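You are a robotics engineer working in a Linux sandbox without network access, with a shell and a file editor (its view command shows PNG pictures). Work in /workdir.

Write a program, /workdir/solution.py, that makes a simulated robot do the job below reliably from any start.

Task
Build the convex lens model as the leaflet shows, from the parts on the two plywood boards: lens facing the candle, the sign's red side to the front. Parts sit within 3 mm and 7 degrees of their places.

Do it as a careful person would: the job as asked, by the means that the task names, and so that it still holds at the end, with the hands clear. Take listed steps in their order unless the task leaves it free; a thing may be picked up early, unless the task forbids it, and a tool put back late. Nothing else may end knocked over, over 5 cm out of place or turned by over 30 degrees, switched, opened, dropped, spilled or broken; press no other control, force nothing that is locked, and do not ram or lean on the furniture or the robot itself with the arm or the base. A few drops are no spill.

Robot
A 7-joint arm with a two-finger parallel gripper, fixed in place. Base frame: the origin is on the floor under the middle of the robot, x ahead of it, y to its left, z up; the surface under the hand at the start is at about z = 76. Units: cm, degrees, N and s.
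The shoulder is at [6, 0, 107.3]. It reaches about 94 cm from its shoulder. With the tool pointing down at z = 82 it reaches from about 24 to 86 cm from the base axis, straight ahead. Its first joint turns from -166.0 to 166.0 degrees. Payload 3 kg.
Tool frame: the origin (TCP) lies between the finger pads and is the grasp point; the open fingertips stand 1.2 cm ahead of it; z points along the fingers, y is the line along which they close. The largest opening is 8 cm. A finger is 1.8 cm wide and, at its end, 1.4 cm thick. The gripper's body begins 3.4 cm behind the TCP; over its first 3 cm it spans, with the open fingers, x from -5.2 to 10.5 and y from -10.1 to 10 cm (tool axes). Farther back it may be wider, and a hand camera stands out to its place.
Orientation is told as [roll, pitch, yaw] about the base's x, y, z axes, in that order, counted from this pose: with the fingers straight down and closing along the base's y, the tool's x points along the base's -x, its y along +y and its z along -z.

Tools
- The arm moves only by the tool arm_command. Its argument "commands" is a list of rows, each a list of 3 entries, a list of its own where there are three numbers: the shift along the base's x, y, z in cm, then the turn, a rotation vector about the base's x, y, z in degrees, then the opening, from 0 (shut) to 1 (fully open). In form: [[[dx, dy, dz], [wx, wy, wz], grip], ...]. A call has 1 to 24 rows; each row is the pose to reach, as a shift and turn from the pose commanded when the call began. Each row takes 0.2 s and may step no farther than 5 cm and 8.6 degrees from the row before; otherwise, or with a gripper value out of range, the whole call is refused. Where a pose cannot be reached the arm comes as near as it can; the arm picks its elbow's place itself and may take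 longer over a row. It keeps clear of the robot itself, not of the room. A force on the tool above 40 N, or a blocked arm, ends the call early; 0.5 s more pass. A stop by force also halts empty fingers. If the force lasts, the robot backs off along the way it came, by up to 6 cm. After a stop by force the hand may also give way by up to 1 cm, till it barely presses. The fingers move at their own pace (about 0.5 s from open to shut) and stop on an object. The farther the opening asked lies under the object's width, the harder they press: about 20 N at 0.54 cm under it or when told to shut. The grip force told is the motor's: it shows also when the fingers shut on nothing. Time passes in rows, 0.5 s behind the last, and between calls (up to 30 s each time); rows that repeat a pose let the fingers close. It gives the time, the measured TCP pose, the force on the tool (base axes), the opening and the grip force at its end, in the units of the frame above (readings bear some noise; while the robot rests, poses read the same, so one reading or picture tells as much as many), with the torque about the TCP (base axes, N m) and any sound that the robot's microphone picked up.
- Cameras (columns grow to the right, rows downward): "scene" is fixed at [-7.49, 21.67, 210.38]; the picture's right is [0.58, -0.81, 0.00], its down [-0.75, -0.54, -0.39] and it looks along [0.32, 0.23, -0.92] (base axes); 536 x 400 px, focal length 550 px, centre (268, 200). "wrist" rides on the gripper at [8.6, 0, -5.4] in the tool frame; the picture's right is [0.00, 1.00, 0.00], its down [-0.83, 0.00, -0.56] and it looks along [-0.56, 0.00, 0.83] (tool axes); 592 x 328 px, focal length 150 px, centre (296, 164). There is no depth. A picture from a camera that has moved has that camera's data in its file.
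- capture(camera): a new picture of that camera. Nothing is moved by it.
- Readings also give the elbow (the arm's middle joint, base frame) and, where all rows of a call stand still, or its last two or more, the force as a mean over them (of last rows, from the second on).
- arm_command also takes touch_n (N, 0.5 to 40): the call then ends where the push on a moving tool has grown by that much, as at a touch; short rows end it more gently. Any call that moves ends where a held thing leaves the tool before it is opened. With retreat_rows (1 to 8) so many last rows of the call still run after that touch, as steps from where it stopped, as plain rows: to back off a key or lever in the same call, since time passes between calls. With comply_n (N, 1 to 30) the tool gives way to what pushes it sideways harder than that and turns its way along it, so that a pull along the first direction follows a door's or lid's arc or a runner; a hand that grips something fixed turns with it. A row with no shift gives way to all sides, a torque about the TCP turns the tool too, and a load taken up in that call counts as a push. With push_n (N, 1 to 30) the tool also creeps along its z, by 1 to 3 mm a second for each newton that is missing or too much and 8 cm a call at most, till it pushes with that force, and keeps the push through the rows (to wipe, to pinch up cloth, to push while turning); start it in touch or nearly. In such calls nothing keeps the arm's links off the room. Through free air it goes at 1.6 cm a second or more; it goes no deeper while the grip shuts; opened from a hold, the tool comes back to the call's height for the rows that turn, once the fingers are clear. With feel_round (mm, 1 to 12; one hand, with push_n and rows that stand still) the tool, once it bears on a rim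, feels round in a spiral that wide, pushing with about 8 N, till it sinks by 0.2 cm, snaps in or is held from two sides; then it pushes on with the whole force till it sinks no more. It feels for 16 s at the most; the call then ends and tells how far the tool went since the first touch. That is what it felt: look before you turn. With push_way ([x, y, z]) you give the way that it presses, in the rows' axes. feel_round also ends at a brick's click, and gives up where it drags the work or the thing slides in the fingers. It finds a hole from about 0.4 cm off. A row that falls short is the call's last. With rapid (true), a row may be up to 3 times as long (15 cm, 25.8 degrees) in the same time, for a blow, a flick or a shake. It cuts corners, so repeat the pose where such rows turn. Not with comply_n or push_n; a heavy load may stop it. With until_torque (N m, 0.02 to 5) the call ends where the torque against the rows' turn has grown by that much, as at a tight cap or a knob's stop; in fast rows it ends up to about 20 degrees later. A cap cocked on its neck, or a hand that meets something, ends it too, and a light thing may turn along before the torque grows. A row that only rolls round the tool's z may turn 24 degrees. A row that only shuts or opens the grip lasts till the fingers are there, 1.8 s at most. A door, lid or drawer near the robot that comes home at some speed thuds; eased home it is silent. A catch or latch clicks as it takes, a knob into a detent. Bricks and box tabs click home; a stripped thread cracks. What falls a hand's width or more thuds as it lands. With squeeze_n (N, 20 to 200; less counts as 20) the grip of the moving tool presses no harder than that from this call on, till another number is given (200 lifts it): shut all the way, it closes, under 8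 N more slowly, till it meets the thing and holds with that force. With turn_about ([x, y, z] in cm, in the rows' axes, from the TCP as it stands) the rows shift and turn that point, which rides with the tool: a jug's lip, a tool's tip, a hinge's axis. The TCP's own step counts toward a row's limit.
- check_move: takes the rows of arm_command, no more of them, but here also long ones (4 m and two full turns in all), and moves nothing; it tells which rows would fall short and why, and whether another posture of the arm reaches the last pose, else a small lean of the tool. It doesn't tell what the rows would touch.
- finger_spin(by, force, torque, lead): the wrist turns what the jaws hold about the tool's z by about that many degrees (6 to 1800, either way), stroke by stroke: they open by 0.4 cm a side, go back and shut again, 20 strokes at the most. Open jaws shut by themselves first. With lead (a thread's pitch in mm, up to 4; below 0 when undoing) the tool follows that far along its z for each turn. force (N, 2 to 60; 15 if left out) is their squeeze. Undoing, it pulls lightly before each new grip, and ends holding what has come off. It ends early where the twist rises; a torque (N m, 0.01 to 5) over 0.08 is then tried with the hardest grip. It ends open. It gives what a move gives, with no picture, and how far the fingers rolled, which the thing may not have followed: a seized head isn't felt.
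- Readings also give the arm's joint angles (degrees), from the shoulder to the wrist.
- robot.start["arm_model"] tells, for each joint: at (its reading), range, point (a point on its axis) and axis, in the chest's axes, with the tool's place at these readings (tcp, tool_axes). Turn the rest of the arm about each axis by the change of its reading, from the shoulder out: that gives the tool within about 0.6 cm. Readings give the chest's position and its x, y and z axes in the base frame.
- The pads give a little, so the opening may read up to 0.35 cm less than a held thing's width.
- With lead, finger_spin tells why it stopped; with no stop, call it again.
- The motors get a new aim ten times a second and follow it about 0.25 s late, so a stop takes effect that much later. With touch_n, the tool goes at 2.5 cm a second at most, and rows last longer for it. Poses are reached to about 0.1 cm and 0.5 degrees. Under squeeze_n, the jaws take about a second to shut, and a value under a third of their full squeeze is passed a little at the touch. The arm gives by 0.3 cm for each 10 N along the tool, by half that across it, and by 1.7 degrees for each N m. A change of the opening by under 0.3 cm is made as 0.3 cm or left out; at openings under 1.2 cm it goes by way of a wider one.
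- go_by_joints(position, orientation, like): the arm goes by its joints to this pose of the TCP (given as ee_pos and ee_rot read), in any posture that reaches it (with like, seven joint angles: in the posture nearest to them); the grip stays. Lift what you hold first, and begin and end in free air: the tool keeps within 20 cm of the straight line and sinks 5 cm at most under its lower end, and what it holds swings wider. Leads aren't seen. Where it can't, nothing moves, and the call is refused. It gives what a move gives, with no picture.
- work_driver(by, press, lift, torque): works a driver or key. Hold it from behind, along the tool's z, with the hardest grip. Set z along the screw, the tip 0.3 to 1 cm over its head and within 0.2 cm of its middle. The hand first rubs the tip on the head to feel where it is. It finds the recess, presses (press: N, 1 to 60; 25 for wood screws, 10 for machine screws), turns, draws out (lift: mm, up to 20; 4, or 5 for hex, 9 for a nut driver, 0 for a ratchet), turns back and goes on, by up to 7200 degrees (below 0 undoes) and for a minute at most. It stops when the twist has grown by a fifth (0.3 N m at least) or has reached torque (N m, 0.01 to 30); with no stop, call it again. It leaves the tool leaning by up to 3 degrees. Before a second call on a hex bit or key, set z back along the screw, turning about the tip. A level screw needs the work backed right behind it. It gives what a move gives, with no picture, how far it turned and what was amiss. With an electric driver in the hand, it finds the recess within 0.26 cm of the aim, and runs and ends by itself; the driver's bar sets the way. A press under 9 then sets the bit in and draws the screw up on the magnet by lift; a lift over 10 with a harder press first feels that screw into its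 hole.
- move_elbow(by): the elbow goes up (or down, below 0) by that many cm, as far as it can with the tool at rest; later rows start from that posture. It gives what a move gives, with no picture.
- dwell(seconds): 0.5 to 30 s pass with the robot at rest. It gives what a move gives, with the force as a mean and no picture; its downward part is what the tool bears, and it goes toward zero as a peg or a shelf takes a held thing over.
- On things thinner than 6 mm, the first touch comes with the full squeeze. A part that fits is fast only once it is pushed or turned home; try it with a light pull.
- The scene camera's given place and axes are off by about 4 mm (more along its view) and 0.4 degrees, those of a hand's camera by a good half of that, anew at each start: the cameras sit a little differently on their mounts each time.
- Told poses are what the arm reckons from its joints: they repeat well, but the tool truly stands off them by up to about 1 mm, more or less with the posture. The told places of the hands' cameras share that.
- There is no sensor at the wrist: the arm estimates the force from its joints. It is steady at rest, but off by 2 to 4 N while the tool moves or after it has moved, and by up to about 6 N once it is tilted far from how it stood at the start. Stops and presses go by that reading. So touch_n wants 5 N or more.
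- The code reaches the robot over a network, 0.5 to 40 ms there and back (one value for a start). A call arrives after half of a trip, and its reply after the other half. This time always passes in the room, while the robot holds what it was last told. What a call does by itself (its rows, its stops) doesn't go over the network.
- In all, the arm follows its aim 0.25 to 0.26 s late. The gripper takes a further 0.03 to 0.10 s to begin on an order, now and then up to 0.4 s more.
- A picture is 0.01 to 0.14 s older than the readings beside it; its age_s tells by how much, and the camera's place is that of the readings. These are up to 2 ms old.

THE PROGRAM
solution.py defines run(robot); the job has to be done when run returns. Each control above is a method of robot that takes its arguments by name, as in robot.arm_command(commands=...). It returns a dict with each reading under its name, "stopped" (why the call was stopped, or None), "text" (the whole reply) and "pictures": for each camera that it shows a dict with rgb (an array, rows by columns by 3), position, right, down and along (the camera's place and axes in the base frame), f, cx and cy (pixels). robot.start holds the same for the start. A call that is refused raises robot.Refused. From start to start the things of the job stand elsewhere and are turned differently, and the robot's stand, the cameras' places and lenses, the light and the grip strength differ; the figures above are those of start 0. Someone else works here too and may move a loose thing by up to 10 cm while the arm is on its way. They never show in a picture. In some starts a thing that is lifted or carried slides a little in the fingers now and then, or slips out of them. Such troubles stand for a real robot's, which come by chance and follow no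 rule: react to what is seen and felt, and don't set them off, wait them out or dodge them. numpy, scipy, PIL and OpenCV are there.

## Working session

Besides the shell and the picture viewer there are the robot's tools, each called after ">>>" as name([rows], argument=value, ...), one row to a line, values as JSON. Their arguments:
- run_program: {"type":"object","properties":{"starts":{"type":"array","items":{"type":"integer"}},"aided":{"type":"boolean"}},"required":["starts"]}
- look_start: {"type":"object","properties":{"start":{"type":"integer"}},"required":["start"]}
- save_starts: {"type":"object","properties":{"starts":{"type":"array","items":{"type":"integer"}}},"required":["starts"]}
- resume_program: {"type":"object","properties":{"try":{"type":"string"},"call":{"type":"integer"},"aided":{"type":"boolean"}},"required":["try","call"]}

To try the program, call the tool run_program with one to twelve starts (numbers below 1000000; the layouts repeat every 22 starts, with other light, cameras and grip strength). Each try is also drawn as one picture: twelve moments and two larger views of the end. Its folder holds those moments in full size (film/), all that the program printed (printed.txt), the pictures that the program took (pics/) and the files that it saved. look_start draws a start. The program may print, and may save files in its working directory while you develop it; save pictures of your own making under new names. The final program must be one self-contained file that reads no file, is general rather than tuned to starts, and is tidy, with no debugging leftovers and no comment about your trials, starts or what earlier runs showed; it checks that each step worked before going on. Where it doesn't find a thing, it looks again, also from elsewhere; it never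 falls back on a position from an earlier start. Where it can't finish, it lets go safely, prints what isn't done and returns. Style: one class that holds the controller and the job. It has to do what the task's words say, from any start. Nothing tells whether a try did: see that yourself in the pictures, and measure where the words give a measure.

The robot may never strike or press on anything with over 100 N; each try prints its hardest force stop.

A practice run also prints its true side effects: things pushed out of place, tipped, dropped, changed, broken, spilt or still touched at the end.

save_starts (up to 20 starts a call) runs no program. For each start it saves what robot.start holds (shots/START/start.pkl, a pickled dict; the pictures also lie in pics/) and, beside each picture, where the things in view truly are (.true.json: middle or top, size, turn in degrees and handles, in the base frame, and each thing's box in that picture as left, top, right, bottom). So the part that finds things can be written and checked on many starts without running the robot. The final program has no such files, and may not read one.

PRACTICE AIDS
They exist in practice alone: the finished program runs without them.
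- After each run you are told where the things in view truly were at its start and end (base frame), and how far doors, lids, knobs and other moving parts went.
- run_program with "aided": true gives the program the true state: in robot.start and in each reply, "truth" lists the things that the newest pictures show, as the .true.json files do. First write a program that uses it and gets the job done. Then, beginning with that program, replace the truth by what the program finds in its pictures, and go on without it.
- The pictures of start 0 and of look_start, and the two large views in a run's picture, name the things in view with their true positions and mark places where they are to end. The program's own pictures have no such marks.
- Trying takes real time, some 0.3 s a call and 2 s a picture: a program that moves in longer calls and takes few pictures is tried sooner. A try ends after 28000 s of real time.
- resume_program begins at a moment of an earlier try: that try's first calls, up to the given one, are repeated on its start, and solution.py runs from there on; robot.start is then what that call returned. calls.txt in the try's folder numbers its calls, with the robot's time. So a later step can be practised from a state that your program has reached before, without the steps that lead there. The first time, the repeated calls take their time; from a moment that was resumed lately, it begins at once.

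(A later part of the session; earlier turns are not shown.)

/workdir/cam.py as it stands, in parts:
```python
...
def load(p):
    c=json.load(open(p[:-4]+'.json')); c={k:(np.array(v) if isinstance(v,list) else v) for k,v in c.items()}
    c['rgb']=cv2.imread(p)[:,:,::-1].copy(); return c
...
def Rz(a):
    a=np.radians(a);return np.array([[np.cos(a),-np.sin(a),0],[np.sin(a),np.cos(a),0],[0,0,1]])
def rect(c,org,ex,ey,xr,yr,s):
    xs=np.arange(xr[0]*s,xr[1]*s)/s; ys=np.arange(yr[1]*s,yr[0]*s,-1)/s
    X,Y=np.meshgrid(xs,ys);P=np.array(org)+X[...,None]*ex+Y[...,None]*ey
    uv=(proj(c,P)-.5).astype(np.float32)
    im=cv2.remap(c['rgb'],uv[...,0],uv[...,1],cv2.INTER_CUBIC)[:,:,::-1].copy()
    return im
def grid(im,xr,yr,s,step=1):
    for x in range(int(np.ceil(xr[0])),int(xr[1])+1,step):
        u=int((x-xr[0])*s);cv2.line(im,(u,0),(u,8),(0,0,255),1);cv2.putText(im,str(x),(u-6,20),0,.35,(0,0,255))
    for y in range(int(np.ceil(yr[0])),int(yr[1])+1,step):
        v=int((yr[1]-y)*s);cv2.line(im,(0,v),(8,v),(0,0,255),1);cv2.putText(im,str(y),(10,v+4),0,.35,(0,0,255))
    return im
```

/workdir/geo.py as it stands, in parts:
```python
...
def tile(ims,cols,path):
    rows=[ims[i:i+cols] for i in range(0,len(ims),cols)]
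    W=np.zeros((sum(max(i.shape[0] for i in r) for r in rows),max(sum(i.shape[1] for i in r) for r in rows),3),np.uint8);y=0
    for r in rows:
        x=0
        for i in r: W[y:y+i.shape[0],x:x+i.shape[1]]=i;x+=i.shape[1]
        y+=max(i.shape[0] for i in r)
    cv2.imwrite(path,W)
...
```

View /workdir/v/a.png

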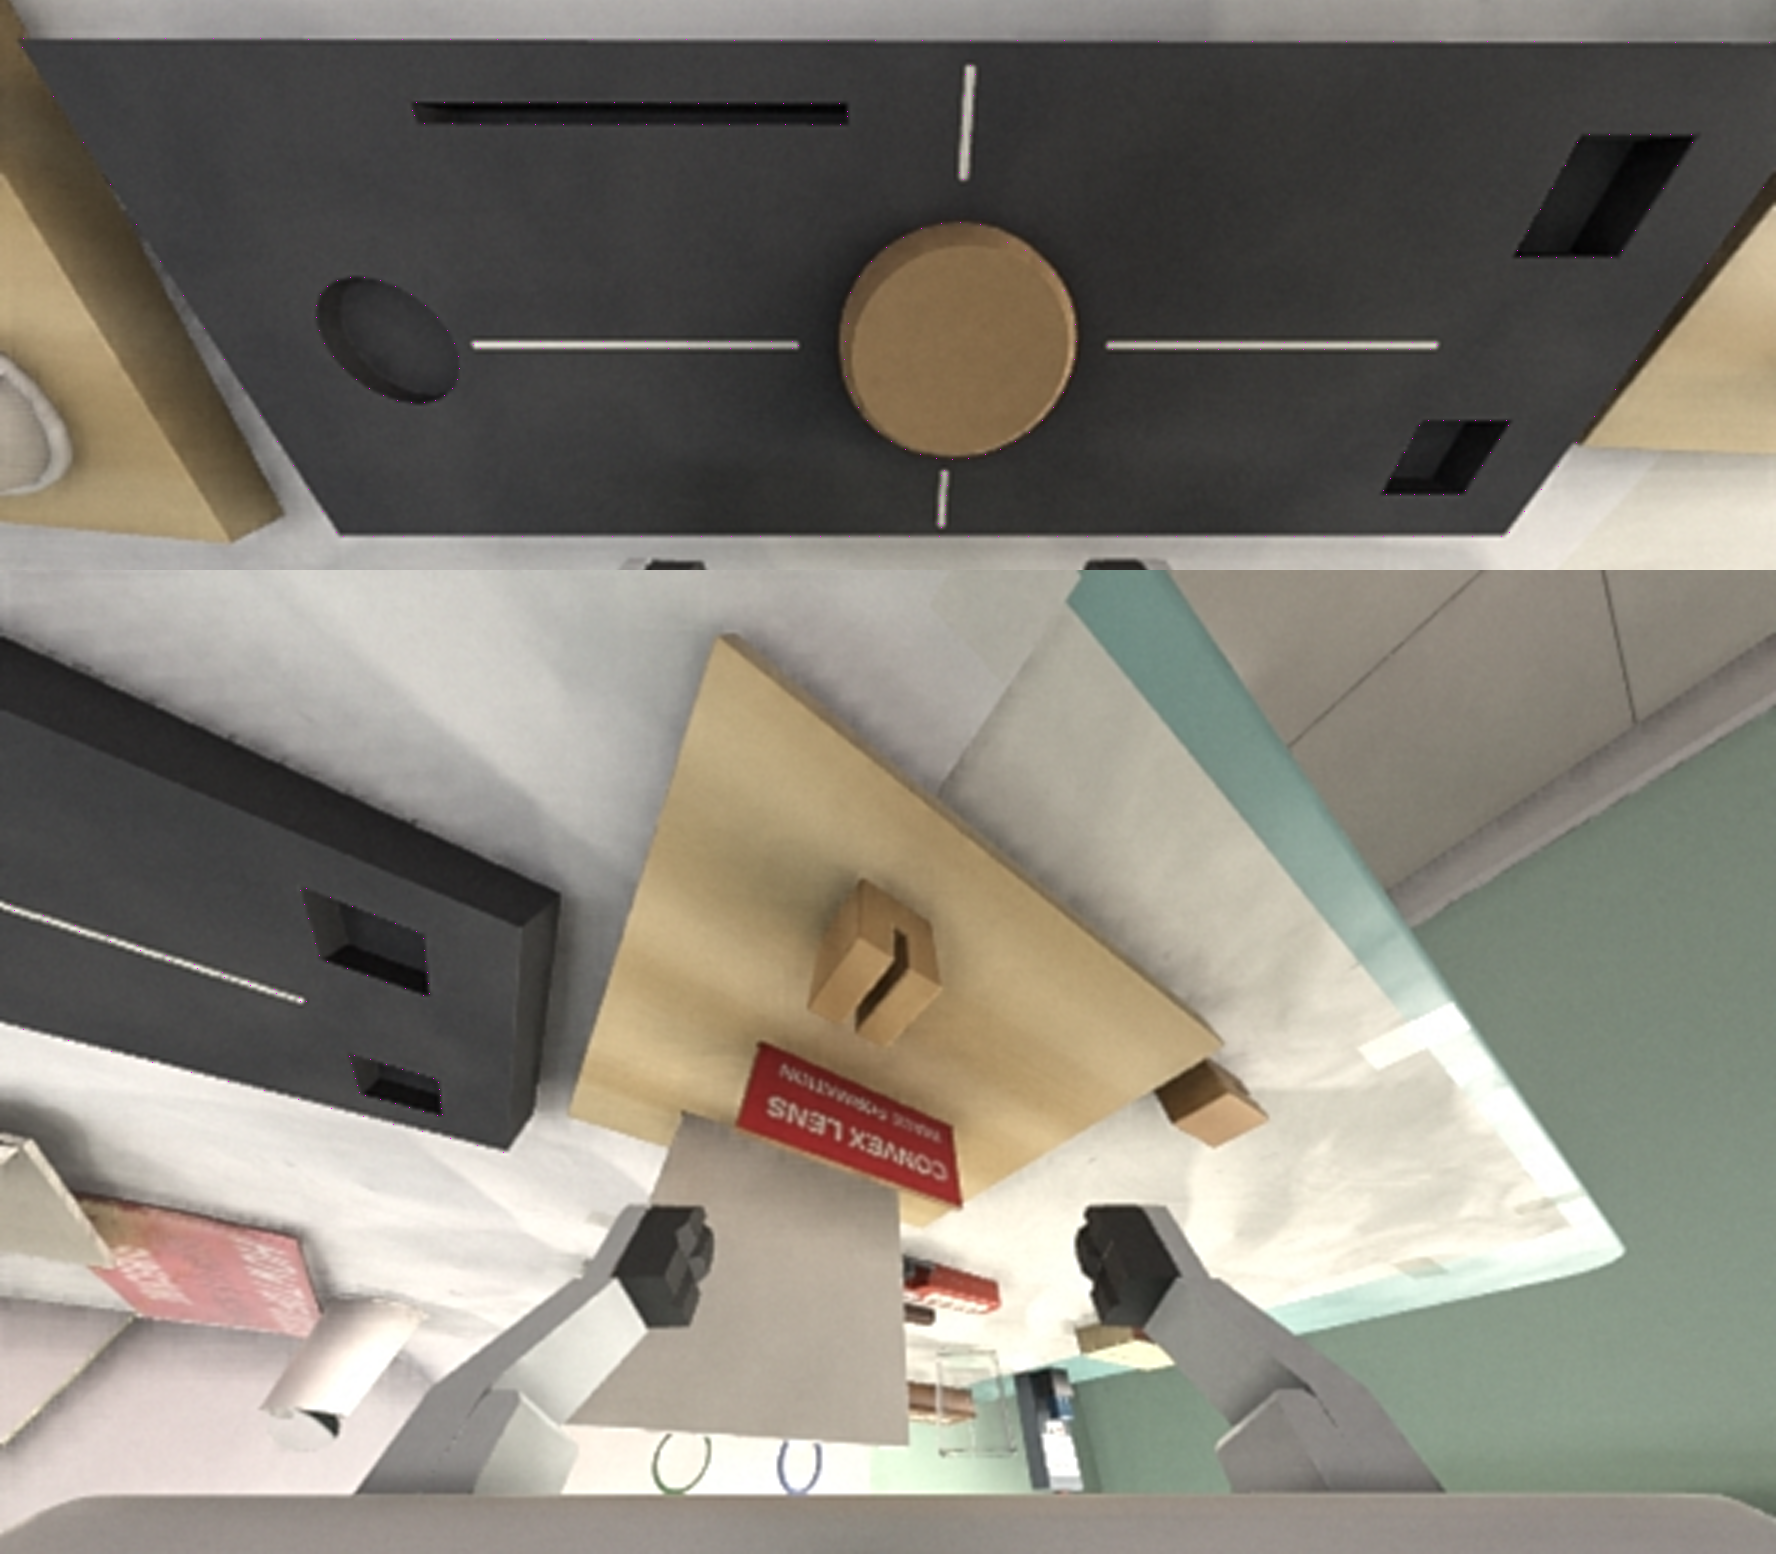

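```bash
cd /workdir
python3 - <<'E'
from geo import *
import pickle
log=pickle.load(open('runs/006_start2/log.pkl','rb'))
R0=np.diag([-1.,1,-1])
S=[r for r in log if 'scene' in r['pictures']]
ims=[]
for k,(a,b) in ((0,(1,2)),(1,(0,2)),(4,(0,2)),(3,(1,2))):
    r=S[k];R=Rot.from_euler('xyz',r['ee_rot'],degrees=True).as_matrix()@R0;c=r['pictures']['scene']
    print(r['width'],((c['position']-r['ee_pos'])@R).round(1))
    ims.append(grid(rect(c,r['ee_pos'],R[:,a],R[:,b],(-12,12),(-10,3),36),(-12,12),(-10,3),36))
tile(ims,2,'v/a.png')
E
```

```text
Traceback (most recent call last):
  File "<stdin>", line 8, in <module>
KeyError: 'ee_rot'
```

View /workdir/v/a.png

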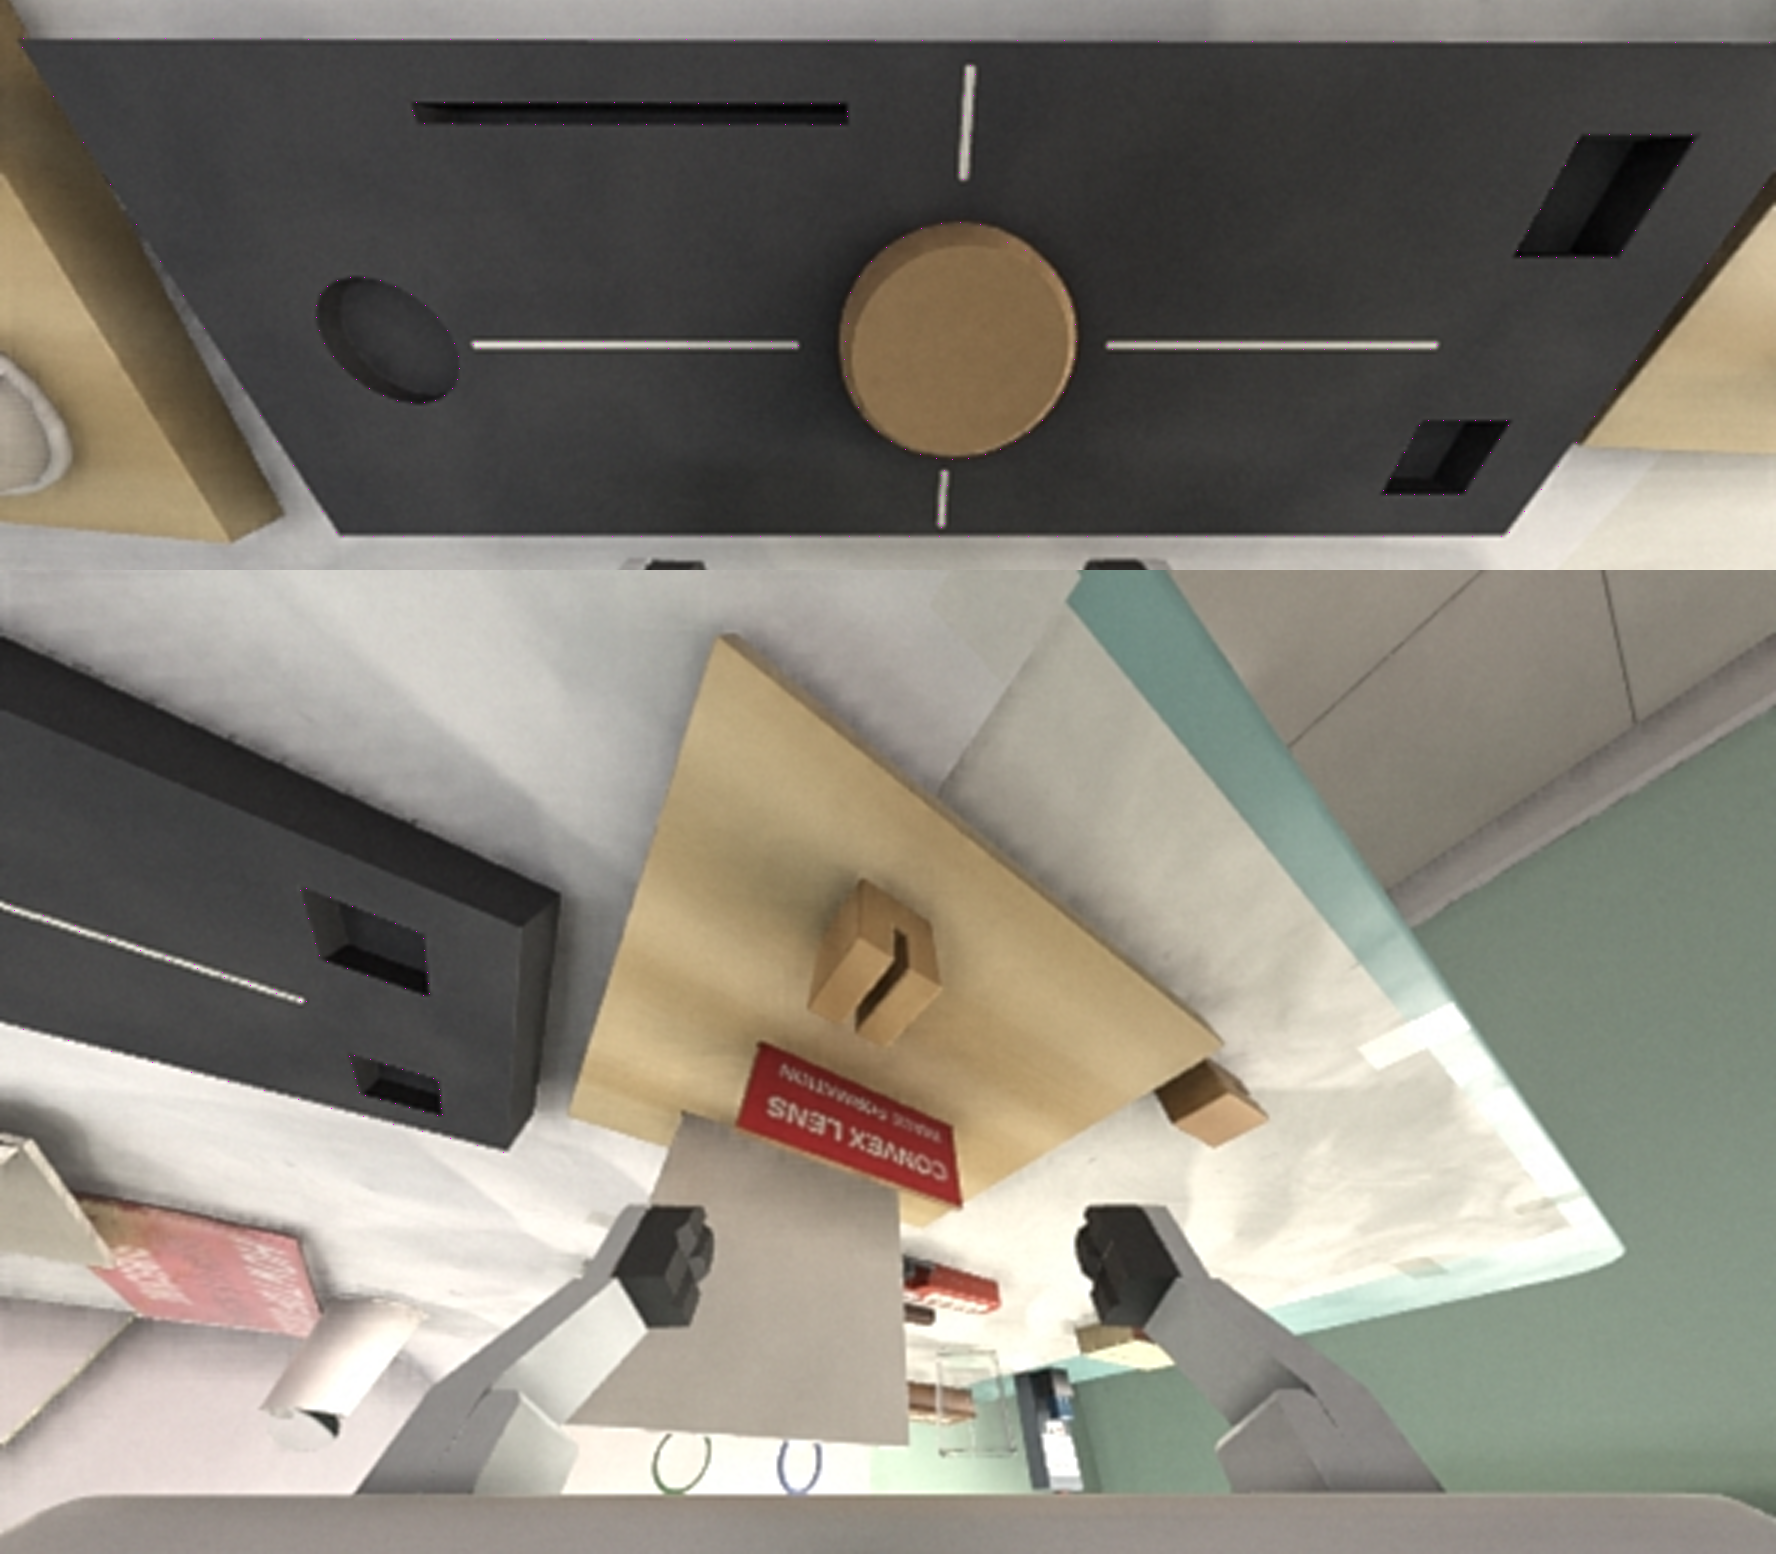

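```bash
cd /workdir; python3 - <<'E'
from geo import *
import pickle
log=pickle.load(open('runs/006_start2/log.pkl','rb'))
print(log[0].keys(), log[0]['text'])
R0=np.diag([-1.,1,-1])
Ry=lambda a:Rot.from_euler('y',a,degrees=True).as_matrix()
S=[r for r in log if 'scene' in r['pictures']]
ims=[];pos=np.array([25.15,37.3,156.93])
for k,an,(a,b) in ((0,0,(1,2)),(1,90,(0,2)),(4,-90,(0,2)),(3,0,(1,2))):
    r=S[k];R=Rz(55)@Ry(-90)@Rz(an)@R0;c=r['pictures']['scene']
    print(((c['position']-pos)@R).round(1))
    ims.append(grid(rect(c,pos,R[:,a],R[:,b],(-12,12),(-9,3),30),(-12,12),(-9,3),30))
tile(ims,2,'v/hand.png')
E
```

```text
dict_keys(['stopped', 'text', 'taken', 'pictures']) taken
[-29.2   6.6  -2.7]
[ -6.6 -29.2  -2.7]
[ 6.6 29.2 -2.7]
[-29.2   6.6  -2.7]
```

View /workdir/v/hand.png

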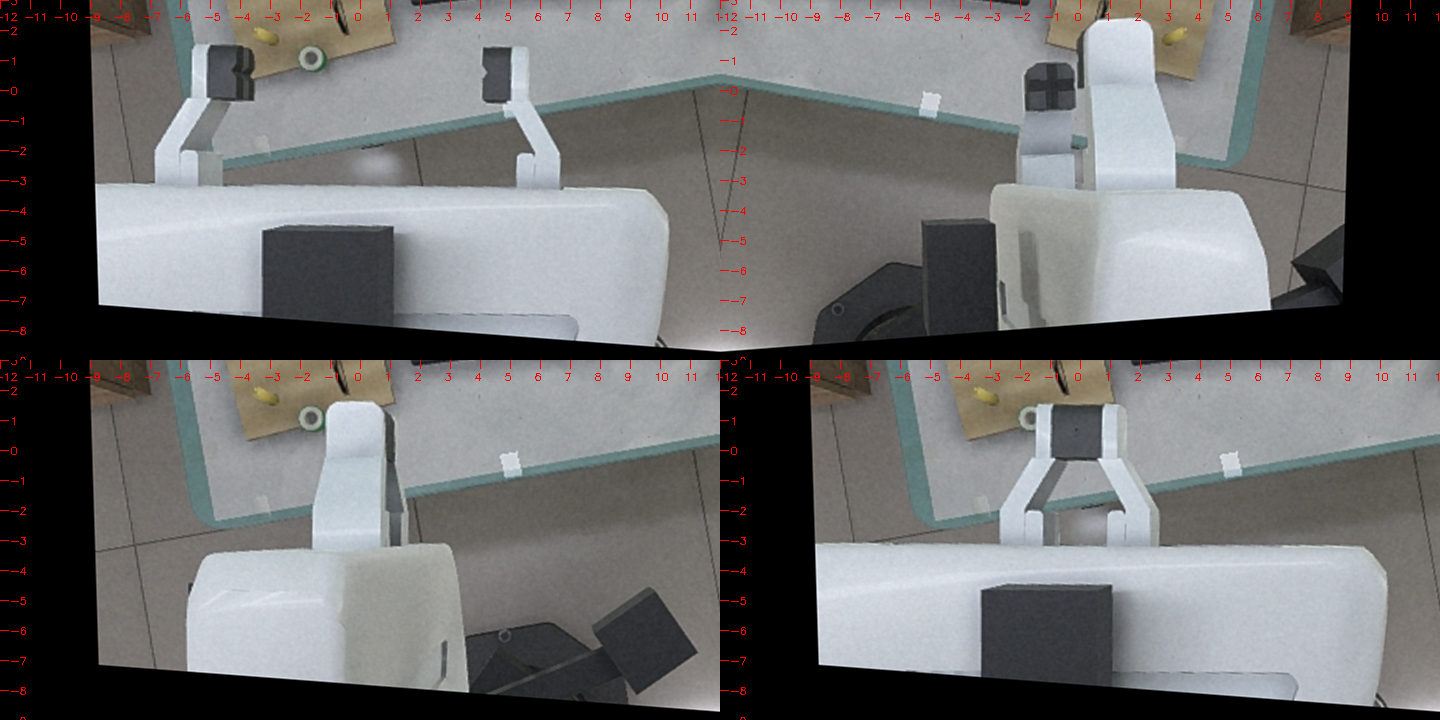

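```bash
cd /workdir
cat > solution.py <<'E'
import numpy as np, pickle, os, sys
from scipy.spatial.transform import Rotation as Rot
R0=np.diag([-1.,1,-1])
def toolR(rpy): return Rot.from_euler('xyz',rpy,degrees=True).as_matrix()@R0
def Rz(a): return Rot.from_euler('z',a,degrees=True).as_matrix()
def Ry(a): return Rot.from_euler('y',a,degrees=True).as_matrix()
def Rx(a): return Rot.from_euler('x',a,degrees=True).as_matrix()
def run(robot):
    last=robot.start; log=[]
    def move(p,Rn,g=1.0,hold=2):
        nonlocal last
        d=np.array(p)-last['ee_pos']; w=Rot.from_matrix(Rn@toolR(last['ee_rot']).T).as_rotvec(degrees=True)
        n=int(max(np.linalg.norm(d)/4,np.linalg.norm(w)/8,0))+1
        k=0
        while k<n:
            m=min(22,n-k)
            rows=[[(d*(i+1)/n).tolist(),(w*(i+1)/n).tolist(),g] for i in range(m)]
            rows+=[rows[-1]]*hold
            last=robot.arm_command(commands=rows); k+=m
        last.pop('pictures');log.append((np.array(p),Rn,last))
        return last
    def err(p,Rn):
        return np.round(np.array(last['ee_pos'])-p,2),np.round(Rot.from_matrix(toolR(last['ee_rot'])@Rn.T).as_rotvec(degrees=True),1)
    A=100
    for r in (55,70,82):
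        for (rx,ry,yaw) in [(0,0,0),(0,-25,0),(0,-45,0),(30,-30,0),(45,0,0),(-45,0,0),(0,0,90),(0,-25,170),(0,-45,170),(-30,-30,170),(0,20,90),(0,0,0)]:
            p=np.array([6,0,93])+Rz(A)@[r,0,0];Rn=Rz(A)@Ry(ry)@Rx(rx)@Rz(yaw)@R0
            move(p,Rn);print(r,rx,ry,yaw,np.round(last['joint angles']).astype(int),*err(p,Rn),last['force'],(last['stopped'] or '')[:60])
    p=np.array([6,0,93])+Rz(A)@[70,0,0];Rn=Rz(A)@R0
    move(p,Rn)
    for d in ([0,0,0],[0,0,0],[0,0,0],[.05,0,0],[.1,0,0],[.1,.05,0],[.1,.1,0],[0,0,0],[0,0,-.3],[0,0,-.6],[0,0,-2],[0,0,0]):
        move(p+d,Rn);print(d,*err(p+d,Rn),last['force'],last['clock'])
    print(robot.check_move(commands=[[[0,20,0],[0,0,0],1]]))
    for g in (0,.5,.1,.05,1):
        move(p,Rn,g,5);print(g,last['width'],last['grasp_force'])
    pickle.dump(log,open('log.pkl','wb'))
E
```

```text
(no output)
```

>>> run_program(starts=[19])

```text
start 19: the program ran to its end; ended at 103 s after 55 calls; force stops 0; side effects: none; picture: runs/007_start19/film.png
truly, at the start (base frame, cm): lens model base middle [30.3, 42.8, 77.8], turned -45.0 degrees; slotted block middle [1.5, 70.4, 79.2], turned 158.0 degrees; slotted block middle [-1.8, 59.7, 77.2], turned 80.0 degrees; white screen board middle [13.8, 69.9, 82.1], turned -45.0 degrees; red title sign middle [10.1, 66.2, 78.9], turned -45.0 degrees; slit paper cup middle [53.9, 30.0, 81.4], turned -62.0 degrees; round glass lens middle [46.9, 21.8, 78.9], turned -140.0 degrees; green bottle cap middle [57.5, 21.4, 78.5], turned -129.0 degrees; yellow candle middle [52.2, 14.6, 80.0], turned 130.0 degrees; lens parts board middle [52.8, 21.6, 76.8], turned -50.0 degrees; lens model leaflet middle [70.4, 48.1, 90.8], turned -43.0 degrees
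truly, at the end (base frame, cm): lens model base middle [30.3, 42.8, 77.8], turned -45.0 degrees; slotted block middle [1.5, 70.4, 79.2], turned 158.0 degrees; slotted block middle [-1.8, 59.7, 77.2], turned 80.0 degrees; white screen board middle [13.8, 69.9, 82.1], turned -45.0 degrees; red title sign middle [10.1, 66.2, 78.9], turned -45.0 degrees; slit paper cup middle [53.9, 30.0, 81.4], turned -62.0 degrees; round glass lens middle [46.9, 21.8, 78.9], turned -140.0 degrees; green bottle cap middle [57.5, 21.4, 78.5], turned -129.0 degrees; yellow candle middle [52.2, 14.6, 80.0], turned 130.0 degrees; screen parts board middle [9.7, 65.8, 76.8], turned -45.0 degrees; lighter trigger middle [12.2, 85.2, 77.0], slid to -0.0 (shut 0.0, open 0.8); gas lighter middle [13.5, 84.4, 77.0], turned -45.0 degrees; candle snuffer middle [18.7, 91.5, 77.4], turned -41.0 degrees; matchbox middle [-8.5, 108.9, 77.2], turned -45.0 degrees; matchbox tray middle [-8.5, 108.9, 76.7], slid to 0.0 (shut 0.0, open 9.8)
truly, parts that move: matchbox tray slides from 0 (shut) to 98 (open) mm: 0 at the start, 0 to 0 on the way, 0 at the end; lighter trigger slides from 0 (shut) to 8 (open) mm: -0 at the start, -0 to -0 on the way, -0 at the end
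7  21  89 -15  57   8] [-0.   -0.01 -0.02] [ 0.1  0.1 -0.1] [-0.4, -0.4, -0.3] 
82 0 0 0 [ 94  69  18  30 -17  82   4] [ 0.3  -1.52 -0.06] [ 0.1  0.1 -0.1] [-0.5, 0.6, 0.4] 
82 0 -25 0 [ 90  48  13  76 -16  32   8] [0.02 0.03 0.02] [0.  0.  0.2] [-0.5, -1.3, 1.6] 
82 0 -45 0 [ 95  46   3  89 -21   0  18] [-0.02  0.01  0.02] [-0.   0.1 -0.4] [-0.1, -2.1, 1.8] 
82 30 -30 0 [ 62  62  50  76 -11  33 -17] [-0.02 -0.08 -0.01] [0.3 0.1 0.2] [-0.5, -1.5, 0.4] 
82 45 0 0 [ 80  79  46  26  -4  79 -10] [-0.01 -0.2  -0.01] [ 8.1 -2.6 -1. ] [0.8, -0.2, -0.3] 
82 -45 0 0 [ 97  72  19  27 -28  80   6] [ 0.1  -0.17 -0.03] [-3.1 35.2  2.5] [-0.9, 0.6, 1.4] 
82 0 0 90 [ 94  73  25  25 -26  81 -56] [ 0.07 -0.31  0.02] [  4.2  -0.9 -29.5] [0.0, -0.6, -0.5] 
82 0 -25 170 [  77   53   33   75  -40   36 -150] [-0.03 -0.04 -0.04] [ 0.3 -0.2 -0.1] [-0.8, 0.1, 0.8] 
82 0 -45 170 [  82   49   18   84  -55    6 -129] [ 0.03 -0.01  0.04] [-0.4  0.1  0.1] [-0.3, -2.3, 0.3] 
82 -30 -30 170 [ 100   50    7   72  -57   45 -122] [-0.07 -0.    0.  ] [0.1 0.  0.1] [-0.4, 0.1, 0.6] 
82 0 20 90 [ 106   72    2   28  -31   80 -123] [ 0.04 -0.08 -0.03] [ 16.5 -17.7  48.1] [-0.1, -0.2, 0.8] 
82 0 0 0 [ 106   72    2   28  -30   80 -122] [ 0.11 -0.18  0.  ] [-25.1 -24.3 129.8] [0.1, 0.2, -0.3] 
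[0, 0, 0] [ 0.06 -0.02  0.04] [0.  0.3 0. ] [-0.7, 0.7, -0.6] 82.3
[0, 0, 0] [-0.04  0.02 -0.08] [-0.2 -0.1  0. ] [-0.8, 2.0, 0.3] 83.4
[0, 0, 0] [-0.07  0.04  0.05] [-0.2 -0.1  0. ] [0.1, 1.7, -0.6] 84.5
[0.05, 0, 0] [ 0.03 -0.02  0.02] [0.  0.3 0. ] [0.0, 0.5, -0.7] 85.6
[0.1, 0, 0] [-0.    0.01 -0.03] [ 0.5 -0.  -0. ] [-0.3, 1.4, -0.3] 86.7
[0.1, 0.05, 0] [-0.01 -0.05 -0.02] [-0.2 -0.1  0. ] [-0.9, 1.8, 0.4] 87.8
[0.1, 0.1, 0] [ 0.06 -0.02 -0.02] [-0.2 -0.1  0. ] [-0.7, 1.0, 0.4] 88.9
[0, 0, 0] [-0.01  0.03  0.06] [0.  0.3 0. ] [-1.2, 0.1, -0.3] 90.0
[0, 0, -0.3] [-0.05 -0.06  0.03] [-0.2 -0.2  0. ] [-1.1, 1.1, 0.8] 91.1
[0, 0, -0.6] [ 0.02  0.06 -0.02] [0.2 0.2 0. ] [-0.5, -0.7, 0.1] 92.2
[0, 0, -2] [ 0.03  0.   -0.03] [-0.1 -0.2  0. ] [-1.3, 0.5, 1.1] 93.3
[0, 0, 0] [ 0.02 -0.03  0.  ] [-0.1 -0.2  0. ] [-0.4, 0.2, 0.1] 94.5
{'stopped': None, 'text': 'would fall short: row 1 (row 1: the arm is stretched; short by 9.4 cm and 0.0 degrees; no clear posture reaches the last pose from here)', 'would fall short': 'row 1 (row 1: the arm is stretched; short by 9.4 cm and 0.0 degrees; no clear posture reaches the last pose from here)', 'pictures': {}}
0 0.0 30.2
0.5 4.0 0.0
0.1 0.81 0.0
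0.05 0.39 0.0
1 7.96 0.1
```

```bash
cd /workdir; head -25 runs/007_start19/printed.txt | cut -c1-75; python3 - <<'E'
import pickle
log=pickle.load(open('runs/007_start19/log.pkl','rb'))
print(log[0][2]['text']); print(log[28][2]['text'][:330])
print([l[2]['clock'] for l in log[:12]])
E
```

```text
55 0 0 0 [ 70  13  30 126  -9  43   6] [-0.03  0.03  0.03] [-0.2  0.3  0.1]
55 0 -25 0 [ 72   9  24 142 -22   5  17] [ 0.03 -0.02 -0.01] [ 0.  -0.2 -0.
55 0 -45 0 [140  20 -47 148 -26 -32  30] [ 0.01 -0.02 -0.03] [ 0.1  0.1 -0.
55 30 -30 0 [  55   34   31  110 -137  -33  116] [0.04 0.02 0.01] [-0.2 -0.
55 45 0 0 [  54   34   33  109 -140  -33  119] [-0.05 -0.12 -0.11] [31.1 -9
55 -45 0 0 [  71   28   15  110 -135  -33  120] [-0.14 -0.22 -0.24] [11.2 6
55 0 0 90 [  72   28   15  110 -136  -33  118] [-0.17 -0.33 -0.29] [ -2.1  
55 0 -25 170 [  64   31   28  105 -156  -33  118] [-0.07 -0.48 -0.59] [ -39
55 0 -45 170 [  75   13   23  127 -165    4  -11] [-0.1  -0.04  0.04] [0.3 
55 -30 -30 170 [107   9  -4 135 -76  32 -92] [ 0.03  0.01 -0.02] [ 0.   0.1
55 0 20 90 [103  21  -3 109   1  70 -91] [-0.02 -0.03  0.1 ] [-0.1  0.1  0.
55 0 0 0 [113  12 -13 126   4  42  -3] [-0.04  0.05  0.  ] [ 0.1  0.  -0.1]
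70 0 0 0 [109  35 -11  90   8  56  -4] [ 0.04 -0.05 -0.03] [0.1 0.1 0. ] [0
70 0 -25 0 [109  28  -8 111  11  16  -8] [-0.01  0.   -0.02] [ 0. -0.  0.] 
70 0 -45 0 [ 97  30   5 120  13 -15 -13] [-0.02  0.03 -0.04] [-0.2  0.  -0.
70 30 -30 0 [ 48  44  54 110   7  19 -29] [0.02 0.06 0.03] [ 0.2 -0.3  0.1]
70 45 0 0 [ 55  52  48  86   9  61 -13] [ 0.06 -0.09  0.  ] [ 0.1  0.  -0.2
70 -45 0 0 [102  42  12  82 -54  77  34] [-0.    0.1   0.01] [-0.2  0.2  0.
70 0 0 90 [ 68  42  40  89 -30  60 -73] [ 0.01 -0.07  0.05] [0.2 0.  0. ] [
70 0 -25 170 [  55   40   48  107  -58   29 -132] [-0.1   0.02 -0.01] [ 0. 
70 0 -45 170 [  66   35   29  105 -106    6  -82] [ 0.03  0.02 -0.06] [-0.1
70 -30 -30 170 [  79   32   29  104  -78   46 -103] [0.05 0.01 0.  ] [-0.1 
70 0 20 90 [ 82  56  33  57 -25  93 -80] [-0.05 -0.04  0.02] [ 0.  -0.2  0.
70 0 0 0 [ 83  37  21  89 -15  57   8] [-0.   -0.01 -0.02] [ 0.1  0.1 -0.1]
82 0 0 0 [ 94  69  18  30 -17  82   4] [ 0.3  -1.52 -0.06] [ 0.1  0.1 -0.1]
clock: 3.7
ee_pos: [-3.58, 54.19, 93.03]
ee_rot: [0.3, 0.1, 100.1]
force: [0.6, -0.7, 0.8]
mean force: [0.27, -0.11, 0.18]
wrist_torque: [0.22, 0.01, -0.01]
width: 8.01
grasp_force: 0.1
joint angles: [70.1, 13.2, 30.1, 126.2, -9.3, 42.7, 6.4]
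elbow: [6.9, 14.7, 136.4]
joints allow a turn about the tool's z of: [120.0, -250.0]
chest position: [0.01, 0.02, 107.31]
chest axes: [[1.0, 0.0, 0.0], [0.0, 1.0, 0.0], [0.0, 0.0, 1.0]]
clock: 63.0
ee_pos: [-8.25, 80.55, 92.99]
ee_rot: [41.1, -7.6, 99.3]
force: [0.8, -0.2, -0.3]
wrist_torque: [0.06, -0.02, -0.07]
width: 8.01
grasp_force: 0.0
joint angles: [79.8, 79.0, 46.3, 26.5, -3.6, 79.0, -10.5]
elbow: [5.8, 32.7, 107.7]
out of reach, approached as far as the arm can: row 5 (row 5: the arm is stretched; shor
[3.7, 5.4, 7.4, 9.4, 10.1, 11.0, 11.7, 12.8, 17.6, 19.6, 22.7, 26.0]
```

```bash
cd /workdir
cat > solution.py <<'E'
import numpy as np, pickle, os, sys
from scipy.spatial.transform import Rotation as Rot
R0=np.diag([-1.,1,-1])
def toolR(rpy): return Rot.from_euler('xyz',rpy,degrees=True).as_matrix()@R0
def Rz(a): return Rot.from_euler('z',a,degrees=True).as_matrix()
def Ry(a): return Rot.from_euler('y',a,degrees=True).as_matrix()
def run(robot):
    last=robot.start; cp=np.array(last['ee_pos']); cR=toolR(last['ee_rot'])
    def move(p,Rn,g=1.0,hold=0,step=4,**k):
        nonlocal last,cp,cR
        d=np.array(p)-cp; w=Rot.from_matrix(Rn@cR.T).as_rotvec(degrees=True)
        n=int(max(np.linalg.norm(d)/step,np.linalg.norm(w)/8,0))+1
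        rows=[[(d*(i+1)/n).tolist(),(w*(i+1)/n).tolist(),g] for i in range(n)]
        rows+=[rows[-1]]*hold
        last=robot.arm_command(commands=rows,**k); cp=np.array(p,float);cR=Rn
    def err(p,Rn):
        return np.r_[np.array(last['ee_pos'])-p,Rot.from_matrix(toolR(last['ee_rot'])@Rn.T).as_rotvec(degrees=True)]
    def fmt(e): return ' '.join('%3d'%round(x*100) for x in e[:3])+' |'+' '.join('%2d'%round(x*10) for x in e[3:])
    p=np.array([30,60,95.]);Rn=Rz(60)@Ry(-10)@R0
    move(p,Rn);rng=np.random.default_rng(0)
    for hold in (0,2,8):
        E=[]
        for i in range(8):
            move(p+rng.normal(size=3),Rn);move(p,Rn,hold=hold);E.append(err(p,Rn))
        print('hold',hold,fmt(np.mean(E,0)),' sd',fmt(np.std(E,0)))
    for i in range(4): move(p,Rn);print('zero',fmt(err(p,Rn)),last['joint angles'])
    robot_dwell=robot.dwell(seconds=2);last=robot_dwell;print('dwell',fmt(err(p,Rn)))
    for i in range(1,13): move(p+[.02*i,0,0],Rn);print('x',2*i,fmt(err(p,Rn)))
    move(p,Rn)
    for i in range(1,9): q=p+[0,0,-.2*i];move(q,Rn);print('z',fmt(err(q,Rn)))
    for i in range(4):
        move(p,Rn);a=fmt(err(p,Rn));q=p+[0,0,-1.5];move(q,Rn,step=.2,touch_n=6);print('desc',a,'   ',fmt(err(q,Rn)),last['force'])
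E
```

```text
(no output)
```

>>> run_program(starts=[19])

```text
start 19: the program ran to its end; ended at 84 s after 83 calls; force stops 0; side effects: none; picture: runs/008_start19/film.png
truly, at the start (base frame, cm): lens model base middle [30.3, 42.8, 77.8], turned -45.0 degrees; slotted block middle [1.5, 70.4, 79.2], turned 158.0 degrees; slotted block middle [-1.8, 59.7, 77.2], turned 80.0 degrees; white screen board middle [13.8, 69.9, 82.1], turned -45.0 degrees; red title sign middle [10.1, 66.2, 78.9], turned -45.0 degrees; slit paper cup middle [53.9, 30.0, 81.4], turned -62.0 degrees; round glass lens middle [46.9, 21.8, 78.9], turned -140.0 degrees; green bottle cap middle [57.5, 21.4, 78.5], turned -129.0 degrees; yellow candle middle [52.2, 14.6, 80.0], turned 130.0 degrees; lens parts board middle [52.8, 21.6, 76.8], turned -50.0 degrees; lens model leaflet middle [70.4, 48.1, 90.8], turned -43.0 degrees
truly, at the end (base frame, cm): lens model base middle [30.3, 42.8, 77.8], turned -45.0 degrees; slotted block middle [1.5, 70.4, 79.2], turned 158.0 degrees; slotted block middle [-1.8, 59.7, 77.2], turned 80.0 degrees; white screen board middle [13.8, 69.9, 82.1], turned -45.0 degrees; red title sign middle [10.1, 66.2, 78.9], turned -45.0 degrees; slit paper cup middle [53.9, 30.0, 81.4], turned -62.0 degrees; round glass lens middle [46.9, 21.8, 78.9], turned -140.0 degrees; green bottle cap middle [57.5, 21.4, 78.5], turned -129.0 degrees; yellow candle middle [52.2, 14.6, 80.0], turned 130.0 degrees; screen parts board middle [9.7, 65.8, 76.8], turned -45.0 degrees; candle middle [34.6, 82.7, 80.4], turned -25.0 degrees; lighter trigger middle [12.2, 85.2, 77.0], slid to -0.0 (shut 0.0, open 0.8); gas lighter middle [13.5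, 84.4, 77.0], turned -45.0 degrees; candle snuffer middle [18.7, 91.5, 77.4], turned -41.0 degrees; steel dish middle [31.1, 97.6, 77.1], turned -45.0 degrees; lens model leaflet middle [70.4, 48.1, 90.8], turned -43.0 degrees
truly, parts that move: lighter trigger slides from 0 (shut) to 8 (open) mm: -0 at the start, -0 to -0 on the way, -0 at the end
hold 0   0  -2   0 | 0 -1 -2  sd   4   3   2 | 1  1  0
hold 2  -2  -3   1 | 0 -1 -2  sd   3   3   3 | 0  0  0
hold 8  -1  -2   0 | 0 -1 -2  sd   3   3   3 | 0  0  0
zero  -4  -3   5 | 0 -1 -1 [53.0, 21.1, 16.2, 112.6, -11.9, 37.7, 16.6]
zero  -4  -3   5 | 0 -1 -1 [53.0, 21.1, 16.2, 112.6, -11.9, 37.7, 16.6]
zero  -4  -3   5 | 0 -1 -1 [53.0, 21.1, 16.2, 112.6, -11.8, 37.7, 16.6]
zero  -4  -3   5 | 0 -1 -1 [53.0, 21.1, 16.2, 112.6, -11.9, 37.7, 16.6]
dwell  -4  -3   5 | 0 -1 -1
x 2  -4  -3   5 | 0 -1 -1
x 4  -4  -3   5 | 0 -1 -1
x 6   5  -4   4 | 0 -1 -2
x 8   5  -4   4 | 0 -1 -2
x 10   4  -4   4 | 0 -1 -2
x 12   5  -4   4 | 0 -1 -2
x 14  18  -1   4 | 0 -1 -2
x 16  18  -1   5 | 0 -1 -2
x 18  18  -1   5 | 0 -1 -2
x 20  18  -1   5 | 0 -1 -2
x 22  18  -1   5 | 0 -1 -2
x 24  18  -1   5 | 0 -1 -2
z  -2  -3  -3 | 0 -1 -2
z  -3  -5  -3 | 0 -1 -1
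z  -2  -5  -7 | 0 -1 -1
z  -4  -2   0 | 0 -1 -1
z  -1  -3  -1 | 0 -1 -1
z  -1  -4  -1 | 0 -1 -1
z  -2  -4  -3 | 0 -1 -1
z  -2  -1  -5 | 0 -1 -2
desc  -4  -3  -2 | 0 -1 -2      -3  -2   4 | 0 -1 -1 [-1.1, -0.2, 1.9]
desc  -5  -4   4 | 0 -1 -2      -4  -4   4 | 0 -1 -1 [-0.1, 0.5, 1.7]
desc   0   2   0 | 0 -1 -2      -5  -3  -1 | 0 -1 -2 [-1.6, 0.2, 2.0]
desc  -5  -4   1 | 0 -1 -2      -5  -3   2 | 0 -1 -1 [-1.2, 0.6, 1.5]
```

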